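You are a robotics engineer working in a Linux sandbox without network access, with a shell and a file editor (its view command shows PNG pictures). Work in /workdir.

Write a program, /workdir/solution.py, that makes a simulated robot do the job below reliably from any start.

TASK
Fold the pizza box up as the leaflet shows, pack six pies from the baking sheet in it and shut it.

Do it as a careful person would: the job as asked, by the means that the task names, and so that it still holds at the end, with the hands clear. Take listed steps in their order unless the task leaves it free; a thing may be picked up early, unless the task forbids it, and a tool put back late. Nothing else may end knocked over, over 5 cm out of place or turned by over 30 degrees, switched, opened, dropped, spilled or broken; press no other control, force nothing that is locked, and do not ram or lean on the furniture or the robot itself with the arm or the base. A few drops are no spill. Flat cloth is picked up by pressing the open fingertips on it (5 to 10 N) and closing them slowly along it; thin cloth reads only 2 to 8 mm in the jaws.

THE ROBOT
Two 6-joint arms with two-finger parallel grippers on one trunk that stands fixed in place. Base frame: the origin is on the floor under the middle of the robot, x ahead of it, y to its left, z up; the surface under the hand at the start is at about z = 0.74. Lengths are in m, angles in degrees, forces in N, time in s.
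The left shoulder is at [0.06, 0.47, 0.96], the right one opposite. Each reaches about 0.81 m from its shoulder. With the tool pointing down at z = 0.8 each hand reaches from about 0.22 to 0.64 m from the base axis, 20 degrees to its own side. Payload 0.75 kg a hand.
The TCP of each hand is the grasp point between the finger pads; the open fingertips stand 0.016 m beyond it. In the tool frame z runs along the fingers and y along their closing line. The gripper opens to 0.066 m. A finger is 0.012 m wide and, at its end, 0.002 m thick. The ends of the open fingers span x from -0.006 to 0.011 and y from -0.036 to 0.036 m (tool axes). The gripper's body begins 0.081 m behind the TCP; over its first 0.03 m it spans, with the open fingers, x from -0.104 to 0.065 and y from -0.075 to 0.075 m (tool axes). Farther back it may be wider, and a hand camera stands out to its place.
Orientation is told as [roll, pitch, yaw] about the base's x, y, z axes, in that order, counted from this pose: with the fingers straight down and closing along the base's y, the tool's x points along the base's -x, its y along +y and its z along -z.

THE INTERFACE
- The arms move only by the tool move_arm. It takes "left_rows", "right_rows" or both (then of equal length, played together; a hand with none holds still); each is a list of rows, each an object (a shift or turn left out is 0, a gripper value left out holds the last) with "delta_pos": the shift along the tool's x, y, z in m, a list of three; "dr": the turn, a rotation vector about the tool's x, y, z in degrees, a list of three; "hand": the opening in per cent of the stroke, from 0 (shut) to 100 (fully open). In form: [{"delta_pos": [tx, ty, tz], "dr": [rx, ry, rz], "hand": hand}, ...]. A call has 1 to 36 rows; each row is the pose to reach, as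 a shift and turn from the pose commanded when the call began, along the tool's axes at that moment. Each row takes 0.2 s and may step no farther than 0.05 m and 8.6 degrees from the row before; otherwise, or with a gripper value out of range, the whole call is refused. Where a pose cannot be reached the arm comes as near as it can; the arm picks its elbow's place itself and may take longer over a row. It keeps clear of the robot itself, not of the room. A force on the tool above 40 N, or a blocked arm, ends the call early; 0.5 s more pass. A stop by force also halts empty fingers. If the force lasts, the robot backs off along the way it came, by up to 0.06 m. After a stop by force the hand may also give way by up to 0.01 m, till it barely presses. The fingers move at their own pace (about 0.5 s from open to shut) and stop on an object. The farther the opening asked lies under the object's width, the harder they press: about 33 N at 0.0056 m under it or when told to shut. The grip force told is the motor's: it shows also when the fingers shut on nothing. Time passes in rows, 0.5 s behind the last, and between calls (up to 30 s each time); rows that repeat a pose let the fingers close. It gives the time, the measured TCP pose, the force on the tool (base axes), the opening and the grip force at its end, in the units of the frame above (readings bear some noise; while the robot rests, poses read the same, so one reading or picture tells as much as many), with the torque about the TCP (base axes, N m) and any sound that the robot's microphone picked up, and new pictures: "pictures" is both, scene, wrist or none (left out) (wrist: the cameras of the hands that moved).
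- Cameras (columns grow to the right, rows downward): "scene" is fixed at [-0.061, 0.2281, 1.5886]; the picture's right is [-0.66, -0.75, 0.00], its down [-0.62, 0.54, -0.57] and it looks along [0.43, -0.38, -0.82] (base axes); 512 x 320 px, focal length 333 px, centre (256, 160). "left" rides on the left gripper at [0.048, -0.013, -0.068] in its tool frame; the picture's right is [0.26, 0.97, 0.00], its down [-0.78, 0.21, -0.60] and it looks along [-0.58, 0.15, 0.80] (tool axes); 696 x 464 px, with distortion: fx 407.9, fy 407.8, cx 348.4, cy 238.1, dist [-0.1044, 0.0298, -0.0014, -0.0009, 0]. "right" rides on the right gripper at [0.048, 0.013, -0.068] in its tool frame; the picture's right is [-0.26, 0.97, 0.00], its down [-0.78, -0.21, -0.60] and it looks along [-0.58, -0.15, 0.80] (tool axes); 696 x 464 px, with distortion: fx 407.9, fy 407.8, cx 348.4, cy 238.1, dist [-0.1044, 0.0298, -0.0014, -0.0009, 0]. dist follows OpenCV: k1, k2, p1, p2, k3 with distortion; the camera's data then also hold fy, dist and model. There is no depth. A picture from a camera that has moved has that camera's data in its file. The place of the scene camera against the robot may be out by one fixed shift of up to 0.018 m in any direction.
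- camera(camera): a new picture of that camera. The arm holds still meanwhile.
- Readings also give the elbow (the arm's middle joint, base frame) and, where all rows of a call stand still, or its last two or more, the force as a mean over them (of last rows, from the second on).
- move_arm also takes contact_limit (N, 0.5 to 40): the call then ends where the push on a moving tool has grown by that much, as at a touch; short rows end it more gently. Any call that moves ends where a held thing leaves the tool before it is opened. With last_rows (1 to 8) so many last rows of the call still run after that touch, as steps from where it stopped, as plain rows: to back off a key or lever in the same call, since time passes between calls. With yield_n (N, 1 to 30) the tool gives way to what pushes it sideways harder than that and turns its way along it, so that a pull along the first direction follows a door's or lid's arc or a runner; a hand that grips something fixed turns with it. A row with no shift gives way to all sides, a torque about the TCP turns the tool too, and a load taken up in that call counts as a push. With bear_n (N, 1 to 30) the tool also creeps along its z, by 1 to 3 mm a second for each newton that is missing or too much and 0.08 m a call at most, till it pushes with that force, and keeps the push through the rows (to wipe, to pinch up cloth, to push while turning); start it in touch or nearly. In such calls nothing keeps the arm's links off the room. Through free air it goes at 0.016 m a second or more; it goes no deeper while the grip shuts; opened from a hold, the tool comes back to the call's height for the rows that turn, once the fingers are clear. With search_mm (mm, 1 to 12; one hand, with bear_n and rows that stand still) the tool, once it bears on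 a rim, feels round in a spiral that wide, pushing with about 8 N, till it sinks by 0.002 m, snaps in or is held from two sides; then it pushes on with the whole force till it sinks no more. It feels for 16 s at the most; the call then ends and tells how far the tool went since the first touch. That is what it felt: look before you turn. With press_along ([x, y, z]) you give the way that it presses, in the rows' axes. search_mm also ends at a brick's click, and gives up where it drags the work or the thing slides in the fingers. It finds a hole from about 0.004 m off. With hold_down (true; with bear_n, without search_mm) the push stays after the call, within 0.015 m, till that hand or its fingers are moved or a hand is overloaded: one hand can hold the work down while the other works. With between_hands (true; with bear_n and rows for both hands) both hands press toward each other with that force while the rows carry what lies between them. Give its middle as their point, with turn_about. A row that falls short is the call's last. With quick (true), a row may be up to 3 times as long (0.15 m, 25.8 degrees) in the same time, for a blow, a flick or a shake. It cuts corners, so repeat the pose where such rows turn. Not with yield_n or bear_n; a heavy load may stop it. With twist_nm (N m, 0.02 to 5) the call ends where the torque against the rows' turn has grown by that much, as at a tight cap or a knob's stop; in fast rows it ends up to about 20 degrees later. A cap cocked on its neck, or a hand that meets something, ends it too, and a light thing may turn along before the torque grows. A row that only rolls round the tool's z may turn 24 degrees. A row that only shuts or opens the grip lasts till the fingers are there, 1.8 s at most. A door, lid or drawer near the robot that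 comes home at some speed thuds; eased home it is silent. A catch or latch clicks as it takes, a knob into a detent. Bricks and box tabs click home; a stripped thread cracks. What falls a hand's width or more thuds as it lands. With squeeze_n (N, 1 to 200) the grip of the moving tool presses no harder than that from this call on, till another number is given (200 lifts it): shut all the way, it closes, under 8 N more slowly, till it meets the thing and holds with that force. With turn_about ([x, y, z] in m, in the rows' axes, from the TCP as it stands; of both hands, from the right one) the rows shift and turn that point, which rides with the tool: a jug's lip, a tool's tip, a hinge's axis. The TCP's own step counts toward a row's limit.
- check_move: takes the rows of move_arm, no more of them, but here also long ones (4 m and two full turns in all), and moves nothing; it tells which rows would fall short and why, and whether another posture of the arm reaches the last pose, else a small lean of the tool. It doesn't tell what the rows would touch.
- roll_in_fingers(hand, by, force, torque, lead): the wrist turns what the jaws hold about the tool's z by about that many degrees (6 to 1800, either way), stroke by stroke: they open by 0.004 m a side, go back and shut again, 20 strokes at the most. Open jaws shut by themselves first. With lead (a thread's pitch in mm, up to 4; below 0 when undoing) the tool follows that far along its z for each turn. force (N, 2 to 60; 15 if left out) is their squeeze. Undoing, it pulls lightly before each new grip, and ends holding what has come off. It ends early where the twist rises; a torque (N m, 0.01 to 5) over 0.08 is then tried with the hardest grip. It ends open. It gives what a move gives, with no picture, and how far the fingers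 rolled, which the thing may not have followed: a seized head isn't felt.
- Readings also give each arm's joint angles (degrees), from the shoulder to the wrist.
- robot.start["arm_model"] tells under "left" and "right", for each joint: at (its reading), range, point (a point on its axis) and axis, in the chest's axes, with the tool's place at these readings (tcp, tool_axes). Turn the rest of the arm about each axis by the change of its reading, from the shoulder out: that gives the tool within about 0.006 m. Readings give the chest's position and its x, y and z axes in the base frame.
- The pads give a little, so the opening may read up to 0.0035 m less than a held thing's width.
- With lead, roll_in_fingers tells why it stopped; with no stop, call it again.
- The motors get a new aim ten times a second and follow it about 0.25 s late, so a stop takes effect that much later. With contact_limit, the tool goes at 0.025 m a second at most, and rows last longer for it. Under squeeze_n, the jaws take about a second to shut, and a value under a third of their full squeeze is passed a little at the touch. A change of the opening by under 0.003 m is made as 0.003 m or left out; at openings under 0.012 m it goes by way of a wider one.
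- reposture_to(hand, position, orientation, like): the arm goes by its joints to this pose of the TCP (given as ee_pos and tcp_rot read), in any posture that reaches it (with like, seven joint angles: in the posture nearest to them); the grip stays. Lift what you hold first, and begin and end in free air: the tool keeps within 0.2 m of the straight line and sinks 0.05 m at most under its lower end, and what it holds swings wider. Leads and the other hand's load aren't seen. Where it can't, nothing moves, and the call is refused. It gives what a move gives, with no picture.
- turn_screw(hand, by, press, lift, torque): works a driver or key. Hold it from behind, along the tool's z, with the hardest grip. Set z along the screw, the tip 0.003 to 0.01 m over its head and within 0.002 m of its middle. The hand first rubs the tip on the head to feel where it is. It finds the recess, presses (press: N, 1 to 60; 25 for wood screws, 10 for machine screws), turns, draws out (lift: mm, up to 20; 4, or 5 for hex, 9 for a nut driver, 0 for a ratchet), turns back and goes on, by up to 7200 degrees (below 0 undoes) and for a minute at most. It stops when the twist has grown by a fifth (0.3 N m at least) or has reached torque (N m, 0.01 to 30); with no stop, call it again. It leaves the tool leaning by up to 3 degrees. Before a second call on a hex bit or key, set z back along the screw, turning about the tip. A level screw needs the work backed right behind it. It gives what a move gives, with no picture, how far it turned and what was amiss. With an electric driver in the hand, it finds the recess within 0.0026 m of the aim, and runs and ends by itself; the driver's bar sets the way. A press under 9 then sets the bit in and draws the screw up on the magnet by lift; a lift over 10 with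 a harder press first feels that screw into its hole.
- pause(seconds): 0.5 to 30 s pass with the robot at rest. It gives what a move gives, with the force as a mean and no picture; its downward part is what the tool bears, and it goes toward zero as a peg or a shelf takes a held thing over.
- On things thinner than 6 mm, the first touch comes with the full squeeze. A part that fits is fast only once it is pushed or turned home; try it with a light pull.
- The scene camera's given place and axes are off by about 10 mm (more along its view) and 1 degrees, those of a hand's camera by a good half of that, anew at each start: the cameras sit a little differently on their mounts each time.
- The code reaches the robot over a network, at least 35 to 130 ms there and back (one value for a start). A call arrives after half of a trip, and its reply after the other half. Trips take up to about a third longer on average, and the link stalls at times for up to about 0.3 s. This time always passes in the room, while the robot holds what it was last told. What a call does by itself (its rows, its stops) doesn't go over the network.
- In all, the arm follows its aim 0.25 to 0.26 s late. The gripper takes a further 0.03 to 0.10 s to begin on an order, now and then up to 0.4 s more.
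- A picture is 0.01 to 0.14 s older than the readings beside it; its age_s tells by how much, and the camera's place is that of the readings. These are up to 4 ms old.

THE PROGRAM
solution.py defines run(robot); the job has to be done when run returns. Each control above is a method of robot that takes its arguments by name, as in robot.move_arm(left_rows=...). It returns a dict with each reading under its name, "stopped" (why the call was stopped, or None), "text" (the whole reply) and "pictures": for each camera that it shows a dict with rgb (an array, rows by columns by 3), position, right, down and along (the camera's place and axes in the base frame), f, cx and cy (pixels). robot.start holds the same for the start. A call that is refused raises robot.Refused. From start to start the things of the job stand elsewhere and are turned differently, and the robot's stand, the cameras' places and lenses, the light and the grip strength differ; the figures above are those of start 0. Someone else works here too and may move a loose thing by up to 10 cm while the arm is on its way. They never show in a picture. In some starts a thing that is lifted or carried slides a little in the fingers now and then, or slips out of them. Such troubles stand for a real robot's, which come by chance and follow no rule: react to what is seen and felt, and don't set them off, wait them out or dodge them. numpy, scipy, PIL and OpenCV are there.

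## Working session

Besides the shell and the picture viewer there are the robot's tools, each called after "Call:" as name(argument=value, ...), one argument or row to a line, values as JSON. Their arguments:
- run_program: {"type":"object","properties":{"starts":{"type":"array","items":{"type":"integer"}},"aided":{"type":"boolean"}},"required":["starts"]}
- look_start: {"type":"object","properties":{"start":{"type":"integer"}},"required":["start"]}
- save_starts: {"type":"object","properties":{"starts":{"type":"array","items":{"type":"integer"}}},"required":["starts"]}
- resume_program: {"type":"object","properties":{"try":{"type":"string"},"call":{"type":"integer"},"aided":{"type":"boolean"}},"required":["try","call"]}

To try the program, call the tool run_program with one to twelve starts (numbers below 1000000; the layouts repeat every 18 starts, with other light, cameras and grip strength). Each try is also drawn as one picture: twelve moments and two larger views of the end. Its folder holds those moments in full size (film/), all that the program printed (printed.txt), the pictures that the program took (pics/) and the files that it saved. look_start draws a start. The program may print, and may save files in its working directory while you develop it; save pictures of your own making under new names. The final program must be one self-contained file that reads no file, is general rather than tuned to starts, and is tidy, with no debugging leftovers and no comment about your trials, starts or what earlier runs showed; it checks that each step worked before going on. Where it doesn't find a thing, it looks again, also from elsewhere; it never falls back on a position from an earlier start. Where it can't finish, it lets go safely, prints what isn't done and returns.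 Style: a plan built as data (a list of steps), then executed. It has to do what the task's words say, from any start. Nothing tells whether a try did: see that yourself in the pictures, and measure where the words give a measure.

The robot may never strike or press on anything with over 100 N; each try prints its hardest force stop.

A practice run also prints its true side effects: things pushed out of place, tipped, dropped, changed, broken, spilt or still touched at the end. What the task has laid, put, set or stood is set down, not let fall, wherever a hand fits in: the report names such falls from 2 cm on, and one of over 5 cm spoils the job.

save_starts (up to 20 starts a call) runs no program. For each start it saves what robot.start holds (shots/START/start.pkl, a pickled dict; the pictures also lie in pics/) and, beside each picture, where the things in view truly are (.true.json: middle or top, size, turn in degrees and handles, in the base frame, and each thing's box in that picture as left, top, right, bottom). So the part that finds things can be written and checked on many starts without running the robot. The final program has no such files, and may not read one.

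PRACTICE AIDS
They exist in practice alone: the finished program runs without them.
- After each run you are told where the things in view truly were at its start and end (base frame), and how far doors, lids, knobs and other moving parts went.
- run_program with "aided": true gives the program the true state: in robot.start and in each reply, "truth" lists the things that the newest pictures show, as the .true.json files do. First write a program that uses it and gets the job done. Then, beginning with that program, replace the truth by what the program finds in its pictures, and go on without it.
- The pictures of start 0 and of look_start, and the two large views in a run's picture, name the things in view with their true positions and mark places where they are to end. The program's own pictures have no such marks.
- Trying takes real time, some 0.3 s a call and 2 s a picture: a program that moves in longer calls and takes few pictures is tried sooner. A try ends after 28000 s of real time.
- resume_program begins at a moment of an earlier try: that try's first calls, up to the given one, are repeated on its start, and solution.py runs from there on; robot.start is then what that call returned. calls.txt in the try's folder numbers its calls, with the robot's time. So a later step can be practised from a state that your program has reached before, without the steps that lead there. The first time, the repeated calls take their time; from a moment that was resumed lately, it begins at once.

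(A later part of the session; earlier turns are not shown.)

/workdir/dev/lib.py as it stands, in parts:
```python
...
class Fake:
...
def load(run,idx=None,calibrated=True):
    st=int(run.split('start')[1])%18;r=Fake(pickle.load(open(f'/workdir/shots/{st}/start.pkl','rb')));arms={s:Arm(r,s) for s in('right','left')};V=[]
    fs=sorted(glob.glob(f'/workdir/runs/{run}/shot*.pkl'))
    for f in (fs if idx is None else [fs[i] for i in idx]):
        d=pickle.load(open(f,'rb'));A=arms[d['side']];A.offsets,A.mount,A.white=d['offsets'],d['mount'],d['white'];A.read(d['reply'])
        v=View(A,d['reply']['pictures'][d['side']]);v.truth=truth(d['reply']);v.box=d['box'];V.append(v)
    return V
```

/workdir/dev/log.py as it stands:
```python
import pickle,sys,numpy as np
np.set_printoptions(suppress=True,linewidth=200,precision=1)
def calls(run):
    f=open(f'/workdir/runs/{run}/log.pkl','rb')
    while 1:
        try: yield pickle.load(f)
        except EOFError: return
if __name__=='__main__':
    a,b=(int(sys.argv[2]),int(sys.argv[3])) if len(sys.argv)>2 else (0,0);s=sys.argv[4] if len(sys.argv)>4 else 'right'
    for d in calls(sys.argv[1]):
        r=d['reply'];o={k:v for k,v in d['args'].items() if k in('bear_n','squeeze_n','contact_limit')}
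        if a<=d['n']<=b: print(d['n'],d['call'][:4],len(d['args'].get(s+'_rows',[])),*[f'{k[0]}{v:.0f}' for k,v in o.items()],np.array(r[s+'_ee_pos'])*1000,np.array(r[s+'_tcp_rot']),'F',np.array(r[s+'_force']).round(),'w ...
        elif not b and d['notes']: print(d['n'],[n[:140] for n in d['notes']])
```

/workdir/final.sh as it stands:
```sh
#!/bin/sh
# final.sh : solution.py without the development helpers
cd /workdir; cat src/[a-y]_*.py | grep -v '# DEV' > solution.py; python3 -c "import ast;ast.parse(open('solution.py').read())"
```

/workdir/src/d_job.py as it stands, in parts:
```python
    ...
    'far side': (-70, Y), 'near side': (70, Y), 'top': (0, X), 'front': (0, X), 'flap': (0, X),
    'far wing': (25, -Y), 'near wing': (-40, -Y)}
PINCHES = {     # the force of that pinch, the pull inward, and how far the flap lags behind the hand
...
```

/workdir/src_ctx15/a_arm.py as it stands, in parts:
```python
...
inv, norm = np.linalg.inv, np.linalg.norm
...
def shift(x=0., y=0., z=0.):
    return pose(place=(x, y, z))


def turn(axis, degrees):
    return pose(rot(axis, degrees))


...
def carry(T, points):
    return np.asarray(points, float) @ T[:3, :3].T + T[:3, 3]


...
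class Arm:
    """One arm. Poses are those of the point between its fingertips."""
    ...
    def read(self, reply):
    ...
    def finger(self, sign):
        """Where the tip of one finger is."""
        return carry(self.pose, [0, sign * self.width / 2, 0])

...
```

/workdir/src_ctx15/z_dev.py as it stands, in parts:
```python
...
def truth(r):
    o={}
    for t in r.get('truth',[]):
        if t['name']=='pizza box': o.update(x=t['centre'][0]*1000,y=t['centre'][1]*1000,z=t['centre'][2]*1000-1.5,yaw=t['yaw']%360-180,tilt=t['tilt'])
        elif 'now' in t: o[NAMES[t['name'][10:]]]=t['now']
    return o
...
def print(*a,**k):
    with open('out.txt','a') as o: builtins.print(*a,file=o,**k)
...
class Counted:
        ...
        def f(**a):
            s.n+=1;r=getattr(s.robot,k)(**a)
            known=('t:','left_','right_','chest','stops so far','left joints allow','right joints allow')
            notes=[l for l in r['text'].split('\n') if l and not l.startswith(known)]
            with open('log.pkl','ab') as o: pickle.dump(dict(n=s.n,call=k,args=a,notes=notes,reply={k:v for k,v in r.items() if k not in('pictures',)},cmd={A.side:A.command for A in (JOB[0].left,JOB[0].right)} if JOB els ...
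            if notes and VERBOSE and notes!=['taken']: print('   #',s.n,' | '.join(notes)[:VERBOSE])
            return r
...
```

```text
truly, parts that move: pizza box right front ear turns from 90 (shut) to 0 (open) degrees: -0 at the start, -45.4 to 127.9 on the way, 89.6 at the end; pizza box right side turns from 90 (shut) to 0 (open) degrees: 0 at the start, 0 to 150.9 on the way, 89.8 at the end; pizza box front wall turns from 90 (shut) to 0 (open) degrees: -0 at the start, -0.1 to 95.7 on the way, 89.5 at the end; pizza box wall top turns from 90 (shut) to 0 (open) degrees: -0 at the start, -0 to 125 on the way, 81.1 at the end; pizza box inner wall turns from 90 (shut) to 0 (open) degrees: 0 at the start, -1.1 to 110 on the way, 98 at the end; pizza box right back ear turns from 90 (shut) to 0 (open) degrees: 0 at the start, -45.3 to 140.3 on the way, 86.2 at the end; pizza box back wall turns from 90 (shut) to 0 (open) degrees: -0 at the start, -2.6 to 90.5 on the way, 90.4 at the end; pizza box lid turns from 90 (shut) to 0 (open) degrees: 0 at the start, -1.4 to 91.7 on the way, 91.7 at the end

start 103: the program ran to its end; ended at 2371 s after 1136 calls; force stops 5, the hardest at 41 N; side effects: none; picture: runs/081_start103/film.png
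truly, at the start (base frame, m): pizza box middle [0.348, -0.313, 0.741], turned -178.0 degrees; pie middle [0.236, 0.046, 0.755], turned -86.0 degrees; pizza box inside top [0.348, -0.314, 0.743], turned -178.0 degrees; pie middle [0.401, 0.057, 0.755], turned -12.0 degrees; pie middle [0.324, -0.031, 0.755], turned 62.0 degrees; pie middle [0.242, -0.037, 0.755], turned 25.0 degrees; pie middle [0.319, 0.051, 0.755], turned -49.0 degrees; pie middle [0.407, -0.026, 0.755], turned 99.0 degrees; pizza box left side middle [0.475, -0.309, 0.741], turned to 0.0 degrees (shut 90.0, open 0.0); baking sheet middle [0.322, 0.01, 0.744], turned -86.0 degrees; pizza box front wall middle [0.344, -0.18, 0.741], turned to -0.0 degrees (shut 90.0, open 0.0); box leaflet middle [0.643, -0.332, 0.873], turned -90.0 degrees; pizza box back wall middle [0.352, -0.445, 0.741], turned to -0.0 degrees (shut 90.0, open 0.0); pizza box left front ear middle [0.471, -0.176, 0.741], turned to -0.0 degrees (shut 90.0, open 0.0); pizza box left back ear middle [0.479, -0.44, 0.741], turned to 0.0 degrees (shut 90.0, open 0.0); pizza box wall top middle [0.343, -0.152, 0.741], turned to -0.0 degrees (shut 90.0, open 0.0)
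truly, at the end (base frame, m): pizza box middle [0.402, -0.229, 0.741], turned 179.0 degrees; pie middle [0.346, -0.266, 0.754], turned -118.0 degrees; pizza box inside top [0.402, -0.23, 0.743], turned 179.0 degrees; pie middle [0.461, -0.268, 0.754], turned 2.0 degrees; pie middle [0.404, -0.287, 0.754], turned 127.0 degrees; pie middle [0.459, -0.185, 0.754], turned 46.0 degrees; pie middle [0.344, -0.184, 0.754], turned -114.0 degrees; pie middle [0.406, -0.207, 0.754], turned -70.0 degrees; pizza box back wall middle [0.4, -0.335, 0.767], turned to 90.4 degrees (shut 90.0, open 0.0); pizza box lid middle [0.402, -0.233, 0.789], turned to 91.7 degrees (shut 90.0, open 0.0); pizza box right side middle [0.3, -0.227, 0.767], turned to 89.5 degrees (shut 90.0, open 0.0); baking sheet middle [0.322, 0.01, 0.744], turned -86.0 degrees; pizza box left side middle [0.503, -0.23, 0.767], turned to 91.5 degrees (shut 90.0, open 0.0); pizza box wall top middle [0.404, -0.125, 0.793], turned to 85.9 degrees (shut 90.0, open 0.0); box leaflet middle [0.647, -0.331, 0.873], turned -89.0 degrees; pizza box lid flap middle [0.404, -0.137, 0.764], turned to 101.2 degrees (shut 90.0, open 0.0)
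truly, parts that move: pizza box left side turns from 90 (shut) to 0 (open) degrees: 0 at the start, 0 to 146.7 on the way, 91.5 at the end; pizza box front wall turns from 90 (shut) to 0 (open) degrees: -0 at the start, -0.1 to 93.2 on the way, 89.5 at the end; pizza box back wall turns from 90 (shut) to 0 (open) degrees: -0 at the start, -0.3 to 90.5 on the way, 90.4 at the end; pizza box left front ear turns from 90 (shut) to 0 (open) degrees: -0 at the start, -27.9 to 120.3 on the way, 89.6 at the end; pizza box left back ear turns from 90 (shut) to 0 (open) degrees: 0 at the start, -27.9 to 153.7 on the way, 91.7 at the end; pizza box wall top turns from 90 (shut) to 0 (open) degrees: -0 at the start, -0 to 137.1 on the way, 85.9 at the end; pizza box right side turns from 90 (shut) to 0 (open) degrees: 0 at the start, 0 to 152.9 on the way, 89.5 at the end; pizza box right back ear turns from 90 (shut) to 0 (open) degrees: 0 at the start, -52.5 to 140.9 on the way, 86.4 at the end

start 104: the program ran to its end; ended at 2240 s after 1097 calls; force stops 3, the hardest at 45 N; side effects: none; picture: runs/081_start104/film.png
truly, at the start (base frame, m): pizza box middle [0.3, -0.251, 0.741], turned -161.0 degrees; pie middle [0.45, 0.109, 0.755], turned 154.0 degrees; pizza box inside top [0.3, -0.252, 0.743], turned -161.0 degrees; pie middle [0.338, 0.231, 0.755], turned -132.0 degrees; pie middle [0.389, 0.053, 0.755], turned 43.0 degrees; pie middle [0.333, 0.114, 0.755], turned 80.0 degrees; pie middle [0.394, 0.17, 0.755], turned -169.0 degrees; pie middle [0.276, 0.175, 0.755], turned 117.0 degrees; baking sheet middle [0.363, 0.142, 0.744], turned 43.0 degrees; pizza box wall top middle [0.246, -0.098, 0.741], turned to -0.0 degrees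 (shut 90.0, open 0.0); pizza box inner wall middle [0.237, -0.072, 0.741], turned to 0.0 degrees (shut 90.0, open 0.0); pizza box front wall middle [0.256, -0.126, 0.741], turned to -0.0 degrees (shut 90.0, open 0.0); pizza box left front ear middle [0.376, -0.084, 0.741], turned to -0.0 degrees (shut 90.0, open 0.0); pizza box left side middle [0.42, -0.209, 0.741], turned to 0.0 degrees (shut 90.0, open 0.0); pizza box right side middle [0.18, -0.293, 0.741], turned to 0.0 degrees (shut 90.0, open 0.0); pizza box back wall middle [0.343, -0.375, 0.741], turned to -0.0 degrees (shut 90.0, open 0.0)
truly, at the end (base frame, m): pizza box inside top [0.4, -0.245, 0.743], turned 179.0 degrees; pie middle [0.399, -0.224, 0.754], turned 158.0 degrees; baking sheet middle [0.363, 0.142, 0.744], turned 43.0 degrees; pizza box back wall middle [0.399, -0.35, 0.767], turned to 90.4 degrees (shut 90.0, open 0.0); pizza box lid middle [0.4, -0.248, 0.789], turned to 91.7 degrees (shut 90.0, open 0.0); pizza box right side middle [0.298, -0.242, 0.767], turned to 90.0 degrees (shut 90.0, open 0.0); pizza box left side middle [0.501, -0.245, 0.767], turned to 91.5 degrees (shut 90.0, open 0.0); pizza box wall top middle [0.401, -0.14, 0.793], turned to 81.7 degrees (shut 90.0, open 0.0); pizza box lid flap middle [0.401, -0.152, 0.765], turned to 102.8 degrees (shut 90.0, open 0.0); pizza box inner wall middle [0.401, -0.144, 0.768], turned to 97.4 degrees (shut 90.0, open 0.0); pizza box front wall middle [0.401, -0.136, 0.767], turned to 89.5 degrees (shut 90.0, open 0.0)
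truly, parts that move: pizza box wall top turns from 90 (shut) to 0 (open) degrees: -0 at the start, -0 to 124.3 on the way, 81.7 at the end; pizza box inner wall turns from 90 (shut) to 0 (open) degrees: 0 at the start, -1.2 to 109.7 on the way, 97.4 at the end; pizza box front wall turns from 90 (shut) to 0 (open) degrees: -0 at the start, -0.1 to 91.9 on the way, 89.5 at the end; pizza box left front ear turns from 90 (shut) to 0 (open) degrees: -0 at the start, -32.9 to 120.4 on the way, 89.6 at the end; pizza box left side turns from 90 (shut) to 0 (open) degrees: 0 at the start, 0 to 147.4 on the way, 91.5 at the end; pizza box right side turns from 90 (shut) to 0 (open) degrees: 0 at the start, 0 to 154.9 on the way, 90 at the end; pizza box back wall turns from 90 (shut) to 0 (open) degrees: -0 at the start, -0.2 to 90.5 on the way, 90.4 at the end; pizza box right back ear turns from 90 (shut) to 0 (open) degrees: 0 at the start, -51.1 to 145.7 on the way, 86.6 at the end

start 105: the program ran to its end; ended at 2246 s after 1147 calls; force stops 3, the hardest at 46 N; side effects: none; picture: runs/081_start105/film.png
truly, at the start (base frame, m): pizza box middle [0.393, -0.24, 0.741], turned -160.0 degrees; pie middle [0.443, 0.103, 0.755], turned 37.0 degrees; pizza box inside top [0.393, -0.242, 0.743], turned -160.0 degrees; pie middle [0.549, 0.152, 0.755], turned -37.0 degrees; pie middle [0.365, 0.132, 0.755], turned 0.0 degrees; pie middle [0.52, 0.074, 0.755], turned 74.0 degrees; pie middle [0.394, 0.21, 0.755], turned -111.0 degrees; pie middle [0.472, 0.181, 0.755], turned -74.0 degrees; pizza box front wall middle [0.348, -0.115, 0.741], turned to -0.0 degrees (shut 90.0, open 0.0); pizza box wall top middle [0.339, -0.088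, 0.741], turned to -0.0 degrees (shut 90.0, open 0.0); pizza box right front ear middle [0.228, -0.158, 0.741], turned to -0.0 degrees (shut 90.0, open 0.0); pizza box inner wall middle [0.329, -0.062, 0.741], turned to 0.0 degrees (shut 90.0, open 0.0); pizza box right side middle [0.273, -0.283, 0.741], turned to 0.0 degrees (shut 90.0, open 0.0); baking sheet middle [0.457, 0.142, 0.744], turned -111.0 degrees; pizza box left front ear middle [0.468, -0.073, 0.741], turned to -0.0 degrees (shut 90.0, open 0.0); pizza box left side middle [0.512, -0.198, 0.741], turned to 0.0 degrees (shut 90.0, open 0.0)
truly, at the end (base frame, m): pizza box inside top [0.406, -0.227, 0.743], turned 179.0 degrees; pie middle [0.405, -0.205, 0.754], turned -146.0 degrees; baking sheet middle [0.457, 0.143, 0.744], turned -110.0 degrees; pizza box back wall middle [0.403, -0.331, 0.767], turned to 90.4 degrees (shut 90.0, open 0.0); pizza box lid middle [0.406, -0.23, 0.789], turned to 91.8 degrees (shut 90.0, open 0.0); pizza box right lid wing middle [0.308, -0.225, 0.768], turned to 88.0 degrees (shut 90.0, open 0.0); pizza box right side middle [0.304, -0.223, 0.767], turned to 89.8 degrees (shut 90.0, open 0.0); pizza box left side middle [0.507, -0.228, 0.767], turned to 91.5 degrees (shut 90.0, open 0.0); pizza box wall top middle [0.409, -0.122, 0.793], turned to 82.2 degrees (shut 90.0, open 0.0); pizza box lid flap middle [0.408, -0.134, 0.764], turned to 102.2 degrees (shut 90.0, open 0.0); pizza box inner wall middle [0.408, -0.125, 0.768], turned to 96.9 degrees (shut 90.0, open 0.0)
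truly, parts that move: pizza box front wall turns from 90 (shut) to 0 (open) degrees: -0 at the start, -0.7 to 90.6 on the way, 89.5 at the end; pizza box wall top turns from 90 (shut) to 0 (open) degrees: -0 at the start, -0.1 to 123.9 on the way, 82.2 at the end; pizza box right front ear turns from 90 (shut) to 0 (open) degrees: -0 at the start, -51.5 to 129.2 on the way, 89.6 at the end; pizza box inner wall turns from 90 (shut) to 0 (open) degrees: 0 at the start, -1.1 to 108.6 on the way, 96.9 at the end; pizza box right side turns from 90 (shut) to 0 (open) degrees: 0 at the start, 0 to 152.5 on the way, 89.8 at the end; pizza box left front ear turns from 90 (shut) to 0 (open) degrees: -0 at the start, -59.3 to 110.1 on the way, 89.6 at the end; pizza box left side turns from 90 (shut) to 0 (open) degrees: 0 at the start, 0 to 154.9 on the way, 91.5 at the end; pizza box right back ear turns from 90 (shut) to 0 (open) degrees: 0 at the start, -51.5 to 143.8 on the way, 85.6 at the end

start 106: the program ran to its end; ended at 2379 s after 1175 calls; force stops 5, the hardest at 57 N; side effects: none; picture: runs/081_start106/film.png
truly, at the start (base frame, m): pizza box middle [0.287, -0.304, 0.741], turned -165.0 degrees; pie middle [0.432, 0.062, 0.755], turned -150.0 degrees; pizza box inside top [0.288, -0.305, 0.743], turned -165.0 degrees; pie middle [0.359, 0.154, 0.755], turned -76.0 degrees; pie middle [0.349, 0.072, 0.755], turned -39.0 degrees; pie middle [0.339, -0.01, 0.755], turned -2.0 degrees; pie middle [0.422, -0.02, 0.755], turned -113.0 degrees; pie middle [0.442, 0.144, 0.755], turned 173.0 degrees; pizza box front wall middle [0.254, -0.176, 0.741], turned to -0.0 degrees (shut 90.0, open 0.0); pizza box wall top middle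 [0.246, -0.148, 0.741], turned to -0.0 degrees (shut 90.0, open 0.0); pizza box left front ear middle [0.376, -0.143, 0.741], turned to -0.0 degrees (shut 90.0, open 0.0); pizza box inner wall middle [0.239, -0.12, 0.741], turned to 0.0 degrees (shut 90.0, open 0.0); baking sheet middle [0.39, 0.067, 0.744], turned 173.0 degrees; pizza box left side middle [0.41, -0.271, 0.741], turned to 0.0 degrees (shut 90.0, open 0.0); pizza box right side middle [0.165, -0.336, 0.741], turned to 0.0 degrees (shut 90.0, open 0.0); pizza box back wall middle [0.321, -0.431, 0.741], turned to -0.0 degrees (shut 90.0, open 0.0)
truly, at the end (base frame, m): pizza box inside top [0.394, -0.232, 0.743], turned 179.0 degrees; pie middle [0.395, -0.209, 0.754], turned 96.0 degrees; pizza box back wall middle [0.392, -0.337, 0.767], turned to 90.5 degrees (shut 90.0, open 0.0); pizza box lid middle [0.394, -0.235, 0.789], turned to 91.7 degrees (shut 90.0, open 0.0); baking sheet middle [0.391, 0.068, 0.744], turned 173.0 degrees; pizza box right side middle [0.293, -0.228, 0.767], turned to 89.9 degrees (shut 90.0, open 0.0); pizza box left lid wing middle [0.487, -0.234, 0.769], turned to 100.6 degrees (shut 90.0, open 0.0); pizza box left side middle [0.495, -0.232, 0.767], turned to 91.4 degrees (shut 90.0, open 0.0); pizza box wall top middle [0.396, -0.127, 0.793], turned to 81.0 degrees (shut 90.0, open 0.0); box leaflet middle [0.644, -0.338, 0.873], turned -84.0 degrees; pizza box lid flap middle [0.396, -0.139, 0.764], turned to 102.0 degrees (shut 90.0, open 0.0); pizza box inner wall middle [0.396, -0.131, 0.768], turned to 98.1 degrees (shut 90.0, open 0.0)
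truly, parts that move: pizza box front wall turns from 90 (shut) to 0 (open) degrees: -0 at the start, -0.1 to 95 on the way, 89.5 at the end; pizza box wall top turns from 90 (shut) to 0 (open) degrees: -0 at the start, -0 to 120.7 on the way, 81 at the end; pizza box left front ear turns from 90 (shut) to 0 (open) degrees: -0 at the start, -27.1 to 114.2 on the way, 89.6 at the end; pizza box inner wall turns from 90 (shut) to 0 (open) degrees: 0 at the start, -1.1 to 109.1 on the way, 98.1 at the end; pizza box left side turns from 90 (shut) to 0 (open) degrees: 0 at the start, 0 to 147.3 on the way, 91.4 at the end; pizza box right side turns from 90 (shut) to 0 (open) degrees: 0 at the start, 0 to 149.5 on the way, 89.9 at the end; pizza box back wall turns from 90 (shut) to 0 (open) degrees: -0 at the start, -1.3 to 90.6 on the way, 90.5 at the end; pizza box left back ear turns from 90 (shut) to 0 (open) degrees: 0 at the start, -27.5 to 158.6 on the way, 94.7 at the end

start 107: the program ran to its end; ended at 2350 s after 1210 calls; force stops 4, the hardest at 48 N; side effects: none; picture: runs/081_start107/film.png
truly, at the start (base frame, m): pizza box middle [0.429, -0.147, 0.741], turned 172.0 degrees; pie middle [0.435, 0.155, 0.755], turned 152.0 degrees; pizza box inside top [0.428, -0.148, 0.743], turned 172.0 degrees; pie middle [0.533, 0.219, 0.755], turned -134.0 degrees; pie middle [0.598, 0.121, 0.755], turned 78.0 degrees; pie middle [0.452, 0.236, 0.755], turned -97.0 degrees; pie middle [0.517, 0.138, 0.755], turned 115.0 degrees; pie middle [0.615, 0.203, 0.755], turned -171.0 degrees; pizza box right side middle [0.303, -0.128, 0.741], turned to 0.0 degrees (shut 90.0, open 0.0); pizza box right front ear middle [0.322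, 0.003, 0.741], turned to -0.0 degrees (shut 90.0, open 0.0); pizza box front wall middle [0.448, -0.016, 0.741], turned to -0.0 degrees (shut 90.0, open 0.0); pizza box right back ear middle [0.284, -0.259, 0.741], turned to 0.0 degrees (shut 90.0, open 0.0); pizza box wall top middle [0.452, 0.013, 0.741], turned to -0.0 degrees (shut 90.0, open 0.0); pizza box inner wall middle [0.456, 0.041, 0.741], turned to 0.0 degrees (shut 90.0, open 0.0); pizza box back wall middle [0.41, -0.278, 0.741], turned to -0.0 degrees (shut 90.0, open 0.0); pizza box left side middle [0.555, -0.165, 0.741], turned to 0.0 degrees (shut 90.0, open 0.0)
truly, at the end (base frame, m): pizza box inside top [0.398, -0.236, 0.743], turned 179.0 degrees; pie middle [0.398, -0.218, 0.754], turned 113.0 degrees; pizza box back wall middle [0.395, -0.34, 0.767], turned to 90.4 degrees (shut 90.0, open 0.0); pizza box lid middle [0.398, -0.239, 0.789], turned to 91.7 degrees (shut 90.0, open 0.0); baking sheet middle [0.525, 0.179, 0.744], turned 78.0 degrees; pizza box right lid wing middle [0.3, -0.233, 0.768], turned to 87.9 degrees (shut 90.0, open 0.0); pizza box right side middle [0.296, -0.231, 0.767], turned to 89.4 degrees (shut 90.0, open 0.0); pizza box left side middle [0.499, -0.236, 0.767], turned to 91.4 degrees (shut 90.0, open 0.0); pizza box wall top middle [0.4, -0.13, 0.793], turned to 82.3 degrees (shut 90.0, open 0.0); pizza box lid flap middle [0.4, -0.142, 0.764], turned to 101.3 degrees (shut 90.0, open 0.0); pizza box inner wall middle [0.4, -0.134, 0.768], turned to 96.9 degrees (shut 90.0, open 0.0); pizza box front wall middle [0.4, -0.127, 0.767], turned to 89.5 degrees (shut 90.0, open 0.0)
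truly, parts that move: pizza box right side turns from 90 (shut) to 0 (open) degrees: 0 at the start, 0 to 147 on the way, 89.4 at the end; pizza box right front ear turns from 90 (shut) to 0 (open) degrees: -0 at the start, -28.5 to 145.8 on the way, 89.6 at the end; pizza box front wall turns from 90 (shut) to 0 (open) degrees: -0 at the start, -0.4 to 99.5 on the way, 89.5 at the end; pizza box right back ear turns from 90 (shut) to 0 (open) degrees: 0 at the start, -28.5 to 142 on the way, 90 at the end; pizza box wall top turns from 90 (shut) to 0 (open) degrees: -0 at the start, -0 to 135.6 on the way, 82.3 at the end; pizza box inner wall turns from 90 (shut) to 0 (open) degrees: 0 at the start, -1.1 to 108.1 on the way, 96.9 at the end; pizza box back wall turns from 90 (shut) to 0 (open) degrees: -0 at the start, -0.4 to 90.4 on the way, 90.4 at the end; pizza box left side turns from 90 (shut) to 0 (open) degrees: 0 at the start, 0 to 145.2 on the way, 91.4 at the end
```

```bash
cd /workdir; cp -r src src_ctx16; sed -n '/== fold_ear near front ear/,$p' runs/081_start99/out.txt | cut -c1-150 | head -50; echo; sed -n '/== shut_lid/,$p' runs/081_start91/out.txt | sed -e 's/tip\[/[/; s/far wing/fw/; s/near wing/nw/; s/tilt=0 //' | grep -v '   lag' | cut -c1-140 | head -34
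```

```text
== shut_lid @ 1162 03:44
   hold 46 [-103.    52.7   39. ] 1.8 [ 1.8 -4.8 12.7]
   [ 15.  15. -70. 165.   0.] tip [-103. -310.   80.] F [ 1. -1.  2.] w66 x=394 y=-234 yaw=-2 lid=19 flap=95 nw=62 
   [ 25.  22. -70. 165.   0.] tip [-104. -273.  141.] F [ 3. -4. -4.] w66 x=394 y=-234 yaw=-2 flap=95 nw=62 
   [ 40.  28. -75. 145.   0.] tip [-108. -204.  170.] F [ 3. -2. -2.] w66 x=394 y=-234 yaw=-2 lid=25 flap=95 nw=62 
   [ 58.  40. -78. 100.   0.] tip [-110. -124.  149.] F [ 4. -1. -1.] w66 x=394 y=-234 yaw=-2 back=63 lid=33 flap=95 nw=62 
   [ 68.  50. -78.  93.   0.] tip [-111.  -85.  134.] F [-3. -2.  0.] w66 x=394 y=-234 yaw=-2 back=77 lid=39 flap=95 nw=62 
   [ 68.  50. -78.  93.  24.] tip [-106.  -70.  133.] F [ 4.  2. -1.] w66 x=394 y=-234 yaw=-2 back=75 lid=39 flap=95 nw=62 
   [ 68.  50. -37.  93.  24.] tip [-72. -69. 127.] F [-7. -2. -0.] w66 x=394 y=-234 yaw=-2 back=76 lid=40 flap=95 nw=91 
   [ 80.  52. -37.  95.  24.] tip [-71. -41. 116.] F [-7. -5.  0.] w66 x=394 y=-234 yaw=-2 back=89 lid=40 flap=95 nw=94 
   [ 91.  55. -38.  96.  24.] tip [-70. -23.  98.] F [-7. -9.  0.] w66 x=394 y=-234 yaw=-2 back=91 lid=54 nw=97 
   [ 91.  55. -68.  96.  24.] tip [-95. -16. 105.] F [ 4.  4. -2.] w66 x=394 y=-234 yaw=-2 back=90 lid=53 nw=88 
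   down tip [-97. -17.  62.] F [2. 1. 7.] w66 x=394 y=-234 yaw=-2 back=87 lid=81 nw=88 
== press_lid @ 1202 03:47
 look111 sh0.53 ov0.96 at 402,-223,6 err lid=83/75.7
   # 1207 stopped in row 8 (right hand): the force on the tool passed its limit 
   press tip [ 1. 74. 92.] F [-0. -1.  4.] w0 back=88 lid=80 flap=90 fw=101 nw=88 
 look112 sh0.56 ov0.98 at 399,-215,-9 err lid=82/80.3
   # 1217 stopped in row 8 (right hand): the force on the tool passed its limit 
   press tip [-1. 73. 92.] F [1. 1. 6.] w0 back=88 lid=80 flap=90 fw=101 nw=88 
 look113 sh0.61 ov0.98 at 404,-195,-11 err lid=91/80.7
 look115 sh0.81 ov0.98 at 405,-217,-0 err lid=83/80.7
 look116 sh0.54 ov0.93 at 405,-216,-9 err lid=86/80.7
   # 1233 stopped in row 9 (right hand): the force on the tool passed its limit 
   press tip [ 0. 73. 90.] F [-0. -0.  5.] w0 back=89 lid=79 flap=91 fw=101 nw=88 
 look117 sh0.56 ov0.96 at 405,-201,-11 err lid=92/79.5
   # 1243 stopped in row 8 (right hand): the force on the tool passed its limit 
   press tip [-1. 74. 92.] F [-2. -2.  4.] w0 back=89 lid=79 flap=91 fw=101 nw=88 
   again: the lid does not stay down
 look119 sh0.90 ov0.99 at 408,-202,-2 err
 look120 sh0.50 ov0.98 at 407,-202,-0 err lid=79/79.3
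 look122 sh0.85 ov0.98 at 408,-202,-2 err lid=79/79.3
 look123 sh0.59 ov0.95 at 406,-203,-10 err lid=81/79.3
   # 1266 stopped in row 9 (right hand): the force on the tool passed its limit 
```

```bash
cd /workdir && for s in 92 93 97 98 102 103 104 105 106 107; do echo "--- $s $(grep -c again runs/081_start$s/out.txt) lag $(grep -o 'lag [0-9]*' runs/081_start$s/out.txt | cut -c5- | tr '\n' ' ')"; sed -n '/== shut_lid/,$p' runs/081_start$s/out.txt | grep -v '^ look\|   lag' | sed -e 's/tip \[/[/; s/far wing/fw/; s/near wing/nw/; s/tilt=0 //; s/flap=[0-9]* //; s/w6[56] //; s/^ *\[[^]]*\] //' | sed -n '8,11p;13p' | cut -c1-110; done
```

```text
--- 92 0 lag 1 4 1 5 2 6 4 5 7 6 
[-105.  -71.  135.] F [5. 1. 0.] x=402 y=-231 yaw=-2 back=90 lid=17 nw=64 
[-69. -72. 128.] F [-9. -3. -0.] x=402 y=-231 yaw=-2 back=90 lid=18 nw=96 
[-69. -44. 117.] F [-7. -7.  0.] x=402 y=-231 yaw=-2 back=91 lid=37 nw=96 
[-70. -21. 100.] F [-6. -8.  1.] x=402 y=-231 yaw=-2 back=91 lid=54 nw=96 
   down [-101.  -15.   50.] F [1. 1. 5.] x=403 y=-233 yaw=-2 back=90 lid=86 nw=88 
--- 93 0 lag 1 4 3 5 4 7 8 7 11 7 
[-105.  -70.  136.] F [ 4.  1. -1.] x=397 y=-229 yaw=-1 lid=33 nw=60 
[-74. -69. 125.] F [-8. -1. -1.] x=397 y=-229 yaw=-1 lid=35 nw=88 
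[-71. -44. 113.] F [-6. -5.  0.] x=397 y=-229 yaw=-1 back=90 lid=38 nw=92 
[-70. -24.  96.] F [-7. -8.  1.] x=398 y=-229 yaw=-1 back=90 lid=55 nw=95 
   down [-99. -15.  51.] F [0. 1. 4.] x=399 y=-232 yaw=-1 lid=86 nw=88 
--- 97 0 lag 2 3 4 5 1 6 5 4 6 6 
[-105.  -68.  134.] F [ 4.  2. -0.] x=398 y=-220 yaw=0 back=78 lid=35 nw=61 
[-71. -69. 126.] F [-8. -3.  0.] x=398 y=-220 yaw=0 back=78 lid=36 nw=92 
[-70. -41. 114.] F [-7. -4.  1.] x=398 y=-220 yaw=0 back=90 lid=38 
[-69. -20.  98.] F [-6. -8.  2.] x=398 y=-220 yaw=1 back=90 lid=54 
   down [-99. -15.  48.] F [1. 2. 5.] x=399 y=-223 yaw=1 back=90 lid=88 
--- 98 0 lag 1 2 1 4 1 5 5 4 7 4 
[-105.  -69.  133.] F [4. 1. 0.] x=402 y=-232 yaw=-2 back=77 lid=36 nw=62 
[-70. -68. 127.] F [-8. -1.  1.] x=403 y=-232 yaw=-2 back=78 lid=37 nw=99 
[-70. -41. 116.] F [-7. -4. -1.] x=403 y=-232 yaw=-2 back=90 lid=38 nw=99 
[-70. -20.  98.] F [-6. -7.  1.] x=403 y=-231 yaw=-1 back=90 lid=54 nw=100 
   down [-100.  -17.   49.] F [-0.  2.  5.] x=405 y=-235 yaw=-1 back=90 lid=88 nw=88 
--- 102 0 lag 2 3 3 4 2 7 5 4 8 6 
[-105.  -69.  135.] F [ 4.  3. -0.] x=394 y=-241 yaw=-2 lid=41 nw=63 
[-70. -67. 125.] F [-10.  -2.   1.] x=395 y=-241 yaw=-2 lid=44 nw=98 
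[-70. -41. 115.] F [-9. -6. -1.] x=395 y=-241 yaw=-2 back=89 lid=42 nw=99 
[-69. -22.  97.] F [ -8. -10.   0.] x=395 y=-241 yaw=-2 back=90 lid=55 
   down [-98. -16.  50.] F [2. 2. 5.] x=394 y=-239 yaw=-2 back=90 lid=86 
--- 103 0 lag 1 3 4 5 1 7 6 5 8 6 
[-105.  -67.  135.] F [ 5.  1. -1.] x=400 y=-226 yaw=-1 back=77 lid=34 nw=60 
[-72. -67. 127.] F [-9. -2.  0.] x=401 y=-226 yaw=-1 back=78 lid=36 nw=96 
[-71. -39. 115.] F [-7. -4.  0.] x=401 y=-226 yaw=-1 back=90 lid=37 nw=97 
[-70. -22.  97.] F [-8. -9.  1.] x=401 y=-226 yaw=-1 back=90 lid=53 nw=98 
   down [-100.  -14.   50.] F [1. 1. 6.] x=402 y=-229 yaw=-1 back=90 lid=86 nw=88 
--- 104 0 lag 0 3 3 4 2 7 6 5 9 7 
[-105.  -70.  135.] F [ 4.  2. -1.] x=397 y=-237 yaw=-1 back=75 lid=36 nw=62 
[-71. -69. 125.] F [-8. -2. -0.] x=397 y=-237 yaw=-1 back=76 lid=38 nw=92 
[-70. -42. 115.] F [-7. -4.  0.] x=398 y=-237 yaw=-1 back=89 lid=38 
[-70. -23.  97.] F [-7. -8.  1.] x=398 y=-237 yaw=-1 back=90 lid=53 
   down [-100.  -16.   49.] F [0. 2. 5.] x=400 y=-243 yaw=-1 back=90 lid=88 nw=88 
--- 105 0 lag 2 3 2 6 3 6 5 4 7 4 
[-104.  -69.  134.] F [ 4.  2. -1.] x=403 y=-226 yaw=-2 back=79 lid=32 nw=61 
[-70. -67. 128.] F [-9. -1.  1.] x=403 y=-225 yaw=-2 back=80 lid=34 nw=98 
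[-70. -40. 115.] F [-8. -6. -0.] x=403 y=-225 yaw=-2 back=90 lid=37 
[-67. -21.  98.] F [ -6. -10.   1.] x=405 y=-223 yaw=-1 back=90 lid=52 
   down [-101.  -15.   50.] F [1. 2. 5.] x=406 y=-225 yaw=-1 back=90 lid=87 nw=88 
--- 106 0 lag 1 3 3 5 1 7 6 6 8 7 
[-105.  -68.  135.] F [ 4.  1. -1.] x=392 y=-227 yaw=-1 back=80 lid=33 nw=61 
[-72. -70. 125.] F [-9. -1. -1.] x=392 y=-227 yaw=-1 back=81 lid=34 nw=95 
[-71. -43. 115.] F [-7. -5. -0.] x=392 y=-227 yaw=-1 back=90 lid=38 nw=96 
[-72. -21.  97.] F [-7. -7.  1.] x=392 y=-227 yaw=-1 back=91 lid=55 nw=96 
   down [-100.  -14.   50.] F [0. 1. 6.] x=394 y=-230 yaw=-1 back=90 lid=87 nw=88 
--- 107 0 lag 2 3 3 5 4 7 9 9 10 5 
[-105.  -69.  134.] F [ 5.  2. -1.] x=397 y=-235 yaw=-1 lid=40 nw=59 
[-75. -71. 123.] F [-9. -2.  1.] x=398 y=-234 yaw=-1 lid=42 nw=83 
[-73. -45. 111.] F [-7. -5.  0.] x=398 y=-234 yaw=-1 lid=42 nw=86 
[-73. -20.  94.] F [-6. -7.  1.] x=398 y=-234 yaw=-1 lid=59 nw=88 
   down [-100.  -16.   47.] F [0. 1. 6.] x=398 y=-234 yaw=-1 lid=89 nw=88 
```

```bash
cd /workdir && ./final.sh; tail -42 runs/081_start99/out.txt | cut -c1-150; echo; sed -n '/== raise_flap flap/,/== pack/p' runs/081_start91/out.txt | grep 'look\|over\|free\|114\]\|back in' | cut -c1-130
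```

```text
   turn in -19,-25.5 out 24,-21.9 l3 F4,-1,20 w51 g0 d-3,-1,-1 a2.5 
   turn in -21,-25.4 out 13,-23.1 l4 F0,-1,20 w34 g0 d-3,-1,-1 a69.2 
   turn in -20,-25.2 out -4,-23.7 l4 F-5,-3,21 w20 g0 d2,4,-4 a101.5 
   turn in -19,-25.4 out -12,-24.8 l3 F-2,-1,23 w8 g0 d2,4,-4 a117.9 
   turn in -19,-25.5 out 19,-21.9 l3 F3,-0,18 w49 g0 d6,6,-4 a71.1 
 look31 sh0.93 ov0.98 at 397,-315,-4 err[ 7.8 -0.9 -3.7 -0.7] far back ear=72/69.3
== fold_ear near back ear in @ 265 02:44
 look32 sh0.92 ov0.98 at 397,-315,-4 err[ 7.7 -0.5 -3.3 -0.7]
   press in -17,-24.5 out 26,-20.2 l3 F0,0,21 w65 g0 d-8,1,1 a-31.0 
   turn in -15,-24.6 out 27,-21.2 l3 F-6,-4,23 w51 g0 d-10,-0,1 a-0.4 
   turn in -14,-24.7 out 19,-22.3 l4 F-4,-5,23 w33 g0 d-11,-1,1 a60.3 
   turn in -12,-24.3 out 3,-23.0 l4 F2,-4,18 w19 g0 d-19,7,5 a101.0 
   turn in -12,-24.5 out -6,-24.0 l3 F2,-3,22 w7 g0 d-18,7,5 a116.9 
   turn in -13,-24.6 out 27,-21.2 l3 F-3,-0,24 w50 g0 d-21,11,5 a69.2 
 look33 sh0.95 ov1.00 at 378,-304,1 err[ 6.4 -0.1 -1.3  0.4] near back ear=71/68.7
 look35 sh0.81 ov0.91 at 380,-304,1 err[ 7.9 -0.4 -1.1  0.2] near back ear=73/68.7
 look36 sh0.96 ov1.00 at 378,-304,1 err[ 6.1 -0.2 -1.4  0.3] near back ear=72/68.7
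== fold_ear far front ear in @ 289 02:46
 look37 sh0.68 ov0.98 at 379,-304,1 err[ 7.1  0.3 -0.7  0.2]
   press in -17,-23.7 out 28,-19.4 l3 F2,2,19 w65 g0 d-7,-0,-0 a-20.1 
   turn in -16,-23.7 out 28,-20.3 l3 F8,6,18 w51 g0 d-7,-0,-0 a4.7 
   turn in -14,-23.8 out 19,-21.6 l4 F6,6,18 w33 g0 d-7,-1,-0 a65.1 
   turn in -12,-23.8 out 2,-22.6 l3 F-3,2,20 w20 g0 d-7,-1,-0 a98.9 
   # 301 stopped in row 5 (right hand): the held thing left the tool; the comma
   turn in -16,-23.6 out -9,-23.0 l4 F0,2,15 w8 g0 d6,-9,8 a114.0 
   turn in -16,-23.7 out 24,-20.1 l4 F3,2,19 w50 g0 d7,-9,8 a69.5 
 look38 sh0.29 ov0.95 at 332,-353,21 err[ -2.   59.6 -53.   -3.9] far front ear=110/64.0
 look40 sh0.32 ov0.81 at 349,-414,20 err[ 14.6  -0.6 -51.1  -5.2] far front ear=46/64.0
 look41 sh0.21 ov0.83 at 344,-347,18 err[ 10.   66.3 -53.7  -7.4] far front ear=48/64.0
 look43 sh0.34 ov0.81 at 349,-412,20 err[ 14.6   0.8 -51.6  -5.1] far front ear=48/64.0
 look44 sh0.20 ov0.82 at 347,-355,18 err[ 12.6  58.1 -53.7  -7.4] far front ear=46/64.0
 look46 sh0.32 ov0.81 at 349,-411,20 err[ 14.5   1.5 -52.5  -5.4] far front ear=48/64.0
   again: the box is not found
 look48 sh0.32 ov0.82 at 349,-412,20 err[ 14.9   1.3 -52.1  -5.4]
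 look49 sh0.27 ov0.87 at 348,-391,17 err[ 14.4  21.9 -53.   -8.1]
 look51 sh0.32 ov0.81 at 349,-412,20 err[ 14.7   1.2 -51.9  -5.1]
 look52 sh0.25 ov0.87 at 348,-389,17 err[ 14.2  23.6 -53.4  -8. ]
 look54 sh0.33 ov0.81 at 349,-412,20 err[ 14.9   1.3 -52.6  -5.3]
 look55 sh0.23 ov0.87 at 354,-390,17 err[ 19.6  23.4 -53.7  -8.1]
 look57 sh0.30 ov0.81 at 348,-412,20 err[ 14.5   1.4 -51.9  -5.3]
TROUBLE the box is not found
== end @ 350

 look76 sh0.73 ov1.00 at 397,-241,2 err[ 6.1  2.1 -0.2  1.1] flap=2/0.2
 look77 sh0.81 ov0.99 at 394,-229,2 err[ 5.7  0.1 -0.2  0.7] flap=38/29.2
 look78 sh0.81 ov1.00 at 392,-217,1 err[ 5.6  0.6 -0.3  0.2] flap=50/44.4
   over in -31,3.7 out -15,16.9 l39 F4,-7,24 w21 g0 d-9,0,-1 a131.5 
   over in -31,4.2 out -23,10.9 l39 F4,-8,21 w11 g2 d-9,1,-1 a157.5 
   back in -30,2.9 out 14,8.1 l7 F-3,-4,16 w45 g0 d-9,2,-1 a94.3 
 look79 sh0.77 ov0.96 at 389,-212,1 err[ 6.7  0.5 -0.5  0.8] flap=98/94.3
 look80 sh0.88 ov0.96 at 392,-209,0 err[10.   3.3 -1.4  0.1]
 look81 sh0.91 ov0.96 at 390,-211,0 err[10.1  3.5 -0.9  0. ] far back ear=90/96.7
 look82 sh0.90 ov0.96 at 390,-212,0 err[ 9.6  3.4 -1.5  0.1]
 look83 sh0.90 ov0.96 at 388,-214,0 err[ 9.6  3.2 -1.4  0.3] near back ear=88/None
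 look84 sh0.91 ov0.96 at 387,-211,1 err[ 9.4  5.5 -1.6  0.9]
 look85 sh0.85 ov0.94 at 404,-234,-0 err[10.1  5.4 -1.5  0.7]
 look86 sh0.90 ov0.96 at 404,-236,-1 err[10.   3.3 -1.5 -0. ]
   [22, 20, 114] tip [  45. -294.  161.] F [ 2. -0.  3.] w2 x=396 y=-238 yaw=-2 tilt=0 lid=19 flap=113 far wing=101 
   free tip [  48. -211.  287.] F [ 1. -0. -3.] w32 x=396 y=-238 yaw=-2 tilt=0 flap=95 
 look87 sh0.85 ov0.94 at 400,-232,-2 err[5.4 3.2 2.2 0.5] back=18/None lid=30/None
```

View /workdir/runs/081_start99/film.png

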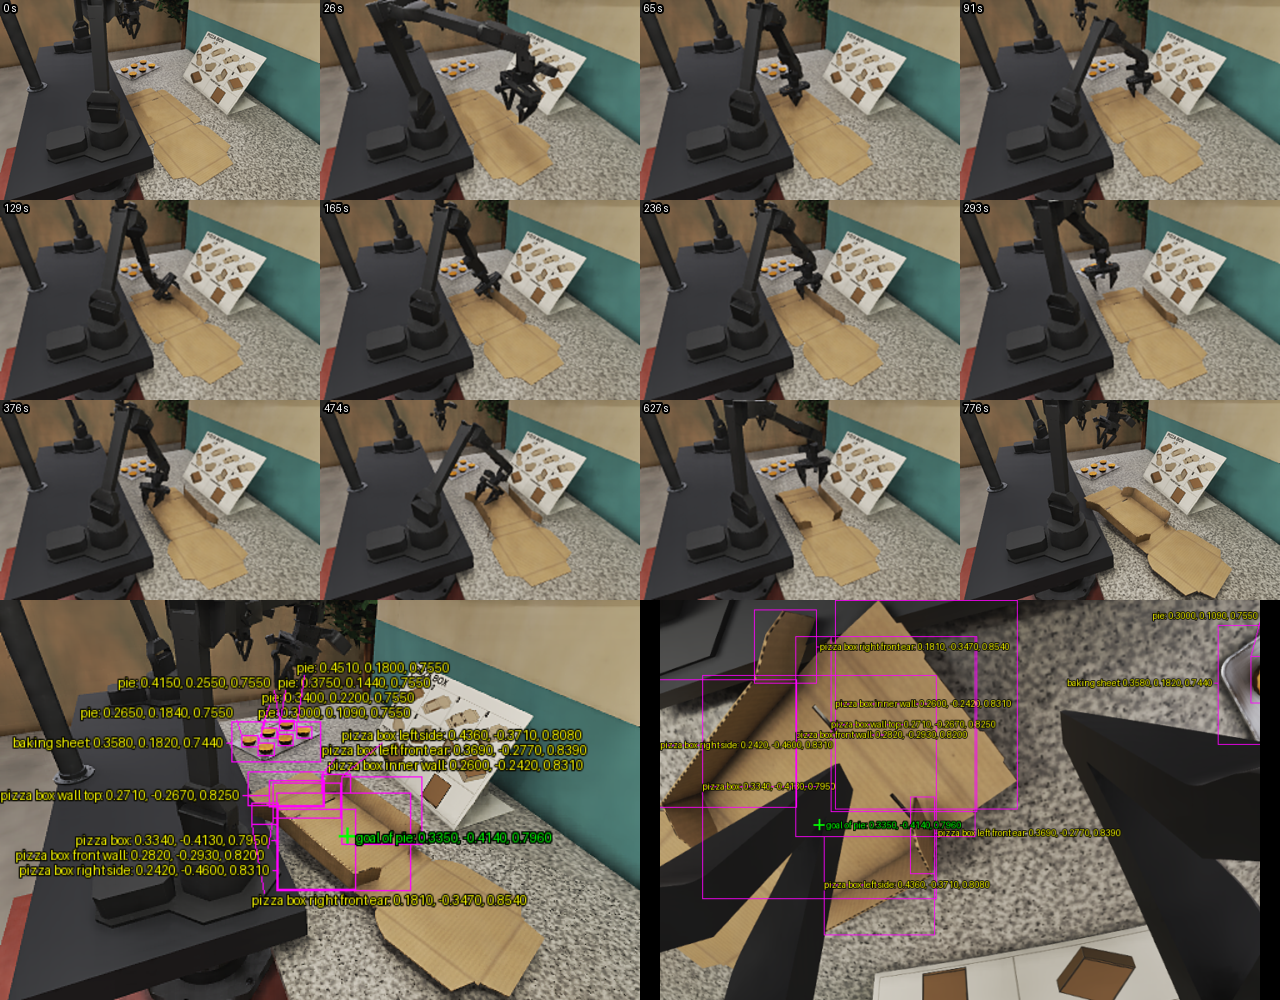

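```bash
cd /workdir/dev && cat > tr2.py <<'E'
# calls with the box's true state: tr2.py RUN a b names
from lib import *
from log import calls
run,a,b=sys.argv[1],int(sys.argv[2]),int(sys.argv[3]);names=sys.argv[4:]
sts=sorted(glob.glob(f'/workdir/runs/{run}/state*.pkl'),key=lambda f:int(f.split('state')[-1][:-4]))
st=pickle.load(open([f for f in sts if int(f.split('state')[-1][:-4])<=a][-1],'rb'))
A=Arm(Fake(st['start']),'right');A.__dict__.update(st['right']);t={}
for d in calls(run):
    t.update(truth(d['reply']))
    if a<=d['n']<=b and 'right_tcp_rot' in d['reply']:
        A.read(d['reply']);B=inv(shift(t['x'],t['y'],740)@turn(Z,t['yaw']))
        print(d['n'],d['call'][:4],len(d['args'].get('right_rows',[])),carry(B,A.finger(1)).round(),carry(B,A.finger(-1)).round(),'F',A.force.round(),f"w{A.width:.0f} box {t['x']:.0f},{t['y']:.0f},{t['z']-740:.0f},{t['yaw']:.0f} t{t['tilt']:.0f}",*[f'{t.get(k,0):.0f}' for k in names],(d['reply']['stopped'] or '')[26:70])
E
python3 tr2.py 081_start99 292 310 'far front ear' 'far side' 'near side'; sed -n '/== fold_ear far back ear in/,/== fold_ear near back/p' ../runs/081_start99/out.txt | head -3; grep 'look' ../runs/081_start99/out.txt | sed -n '1,28p' | cut -c1-100 | tail -12
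```

```text
292 move 28 [138. 132.  22.] [91. 86. 18.] F [1. 1. 2.] w66 box 372,-304,0,1 t0 -21 77 76 
293 move 2 [140. 132.   9.] [93. 87.  4.] F [-3. -2.  1.] w66 box 372,-304,0,1 t0 -20 77 76 
294 move 4 [141. 132.   7.] [93. 86.  2.] F [-1. -1. 13.] w66 box 372,-304,0,1 t0 -20 77 76 
295 move 4 [141. 131.   6.] [93. 86.  2.] F [2. 2. 7.] w65 box 372,-304,-0,1 t0 -20 77 76 
296 move 4 [140. 131.   6.] [93. 86.  2.] F [ 0.  1. 16.] w65 box 372,-304,-0,1 t0 -20 77 76 
297 move 4 [140. 131.   6.] [93. 86.  2.] F [ 2.  2. 19.] w65 box 372,-304,-0,1 t0 -20 78 76 
298 move 6 [119. 131.   6.] [93. 87.  2.] F [ 8.  6. 18.] w51 box 372,-304,-0,1 t0 5 87 76 
299 move 10 [ 93. 123.   4.] [93. 89.  2.] F [ 6.  6. 18.] w33 box 372,-305,-0,1 t0 65 79 76 
300 move 14 [ 77. 106.   3.] [91. 91.  2.] F [-3.  2. 20.] w20 box 372,-305,-0,1 t0 99 69 76 
301 move 5 [89. 92.  2.] [91. 90.  2.] F [1. 1. 1.] w2 box 384,-313,0,9 t0 123 70 78 nd): the held thing left the tool; the comma
302 move 3 [87. 94.  3.] [92. 87.  2.] F [ 4.  3. 13.] w8 box 385,-313,-0,9 t0 114 70 78 
303 move 2 [87. 94.  3.] [92. 87.  2.] F [ 0.  2. 15.] w8 box 385,-313,-0,9 t0 114 70 78 
304 paus 0 [87. 94.  3.] [92. 87.  2.] F [-3. -1. 20.] w8 box 385,-313,-0,9 t0 114 70 78 
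305 move 14 [ 62. 128.   6.] [91. 87.  2.] F [ 3.  2. 19.] w50 box 386,-313,-0,9 t0 70 70 78 
306 move 6 [ 56. 126.  13.] [84. 85.  9.] F [ 6.  4. -3.] w50 box 377,-315,0,10 t0 68 72 78 
307 move 5 [ 63. 130. 108.] [ 90.  88. 104.] F [-1.  0. -5.] w50 box 373,-321,68,11 t13 55 72 78 
308 repo 0 [ 53.  78. 156.] [ 99.  58. 154.] F [7. 3. 1.] w50 box 336,-417,110,24 t19 96 69 78 
309 move 1 [ 47.  76. 156.] [107.  49. 154.] F [-2. -2.  0.] w66 box 334,-413,52,25 t12 64 73 80 
310 repo 0 [-18.  24. 341.] [ 42.  -4. 339.] F [-0. -1. -4.] w66 box 334,-413,54,25 t12 64 73 80 
== fold_ear far back ear in @ 234 02:42
 look27 sh0.92 ov0.98 at 430,-321,-1 err[ 5.6 -0.  -1.5  0.1]
 look28 sh0.67 ov0.91 at 429,-321,-1 err[ 5.1  0.5 -1.3 -0.2]
 look29 sh0.65 ov0.93 at 396,-319,1 err[4.1 1.  0.1 0.2]
 look30 sh0.91 ov0.97 at 396,-320,2 err[ 3.8  0.1 -1.4  0.7]
 look31 sh0.93 ov0.98 at 397,-315,-4 err[ 7.8 -0.9 -3.7 -0.7] far back ear=72/69.3
 look32 sh0.92 ov0.98 at 397,-315,-4 err[ 7.7 -0.5 -3.3 -0.7]
 look33 sh0.95 ov1.00 at 378,-304,1 err[ 6.4 -0.1 -1.3  0.4] near back ear=71/68.7
 look35 sh0.81 ov0.91 at 380,-304,1 err[ 7.9 -0.4 -1.1  0.2] near back ear=73/68.7
 look36 sh0.96 ov1.00 at 378,-304,1 err[ 6.1 -0.2 -1.4  0.3] near back ear=72/68.7
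 look37 sh0.68 ov0.98 at 379,-304,1 err[ 7.1  0.3 -0.7  0.2]
 look38 sh0.29 ov0.95 at 332,-353,21 err[ -2.   59.6 -53.   -3.9] far front ear=110/64.0
 look40 sh0.32 ov0.81 at 349,-414,20 err[ 14.6  -0.6 -51.1  -5.2] far front ear=46/64.0
 look41 sh0.21 ov0.83 at 344,-347,18 err[ 10.   66.3 -53.7  -7.4] far front ear=48/64.0
 look43 sh0.34 ov0.81 at 349,-412,20 err[ 14.6   0.8 -51.6  -5.1] far front ear=48/64.0
```

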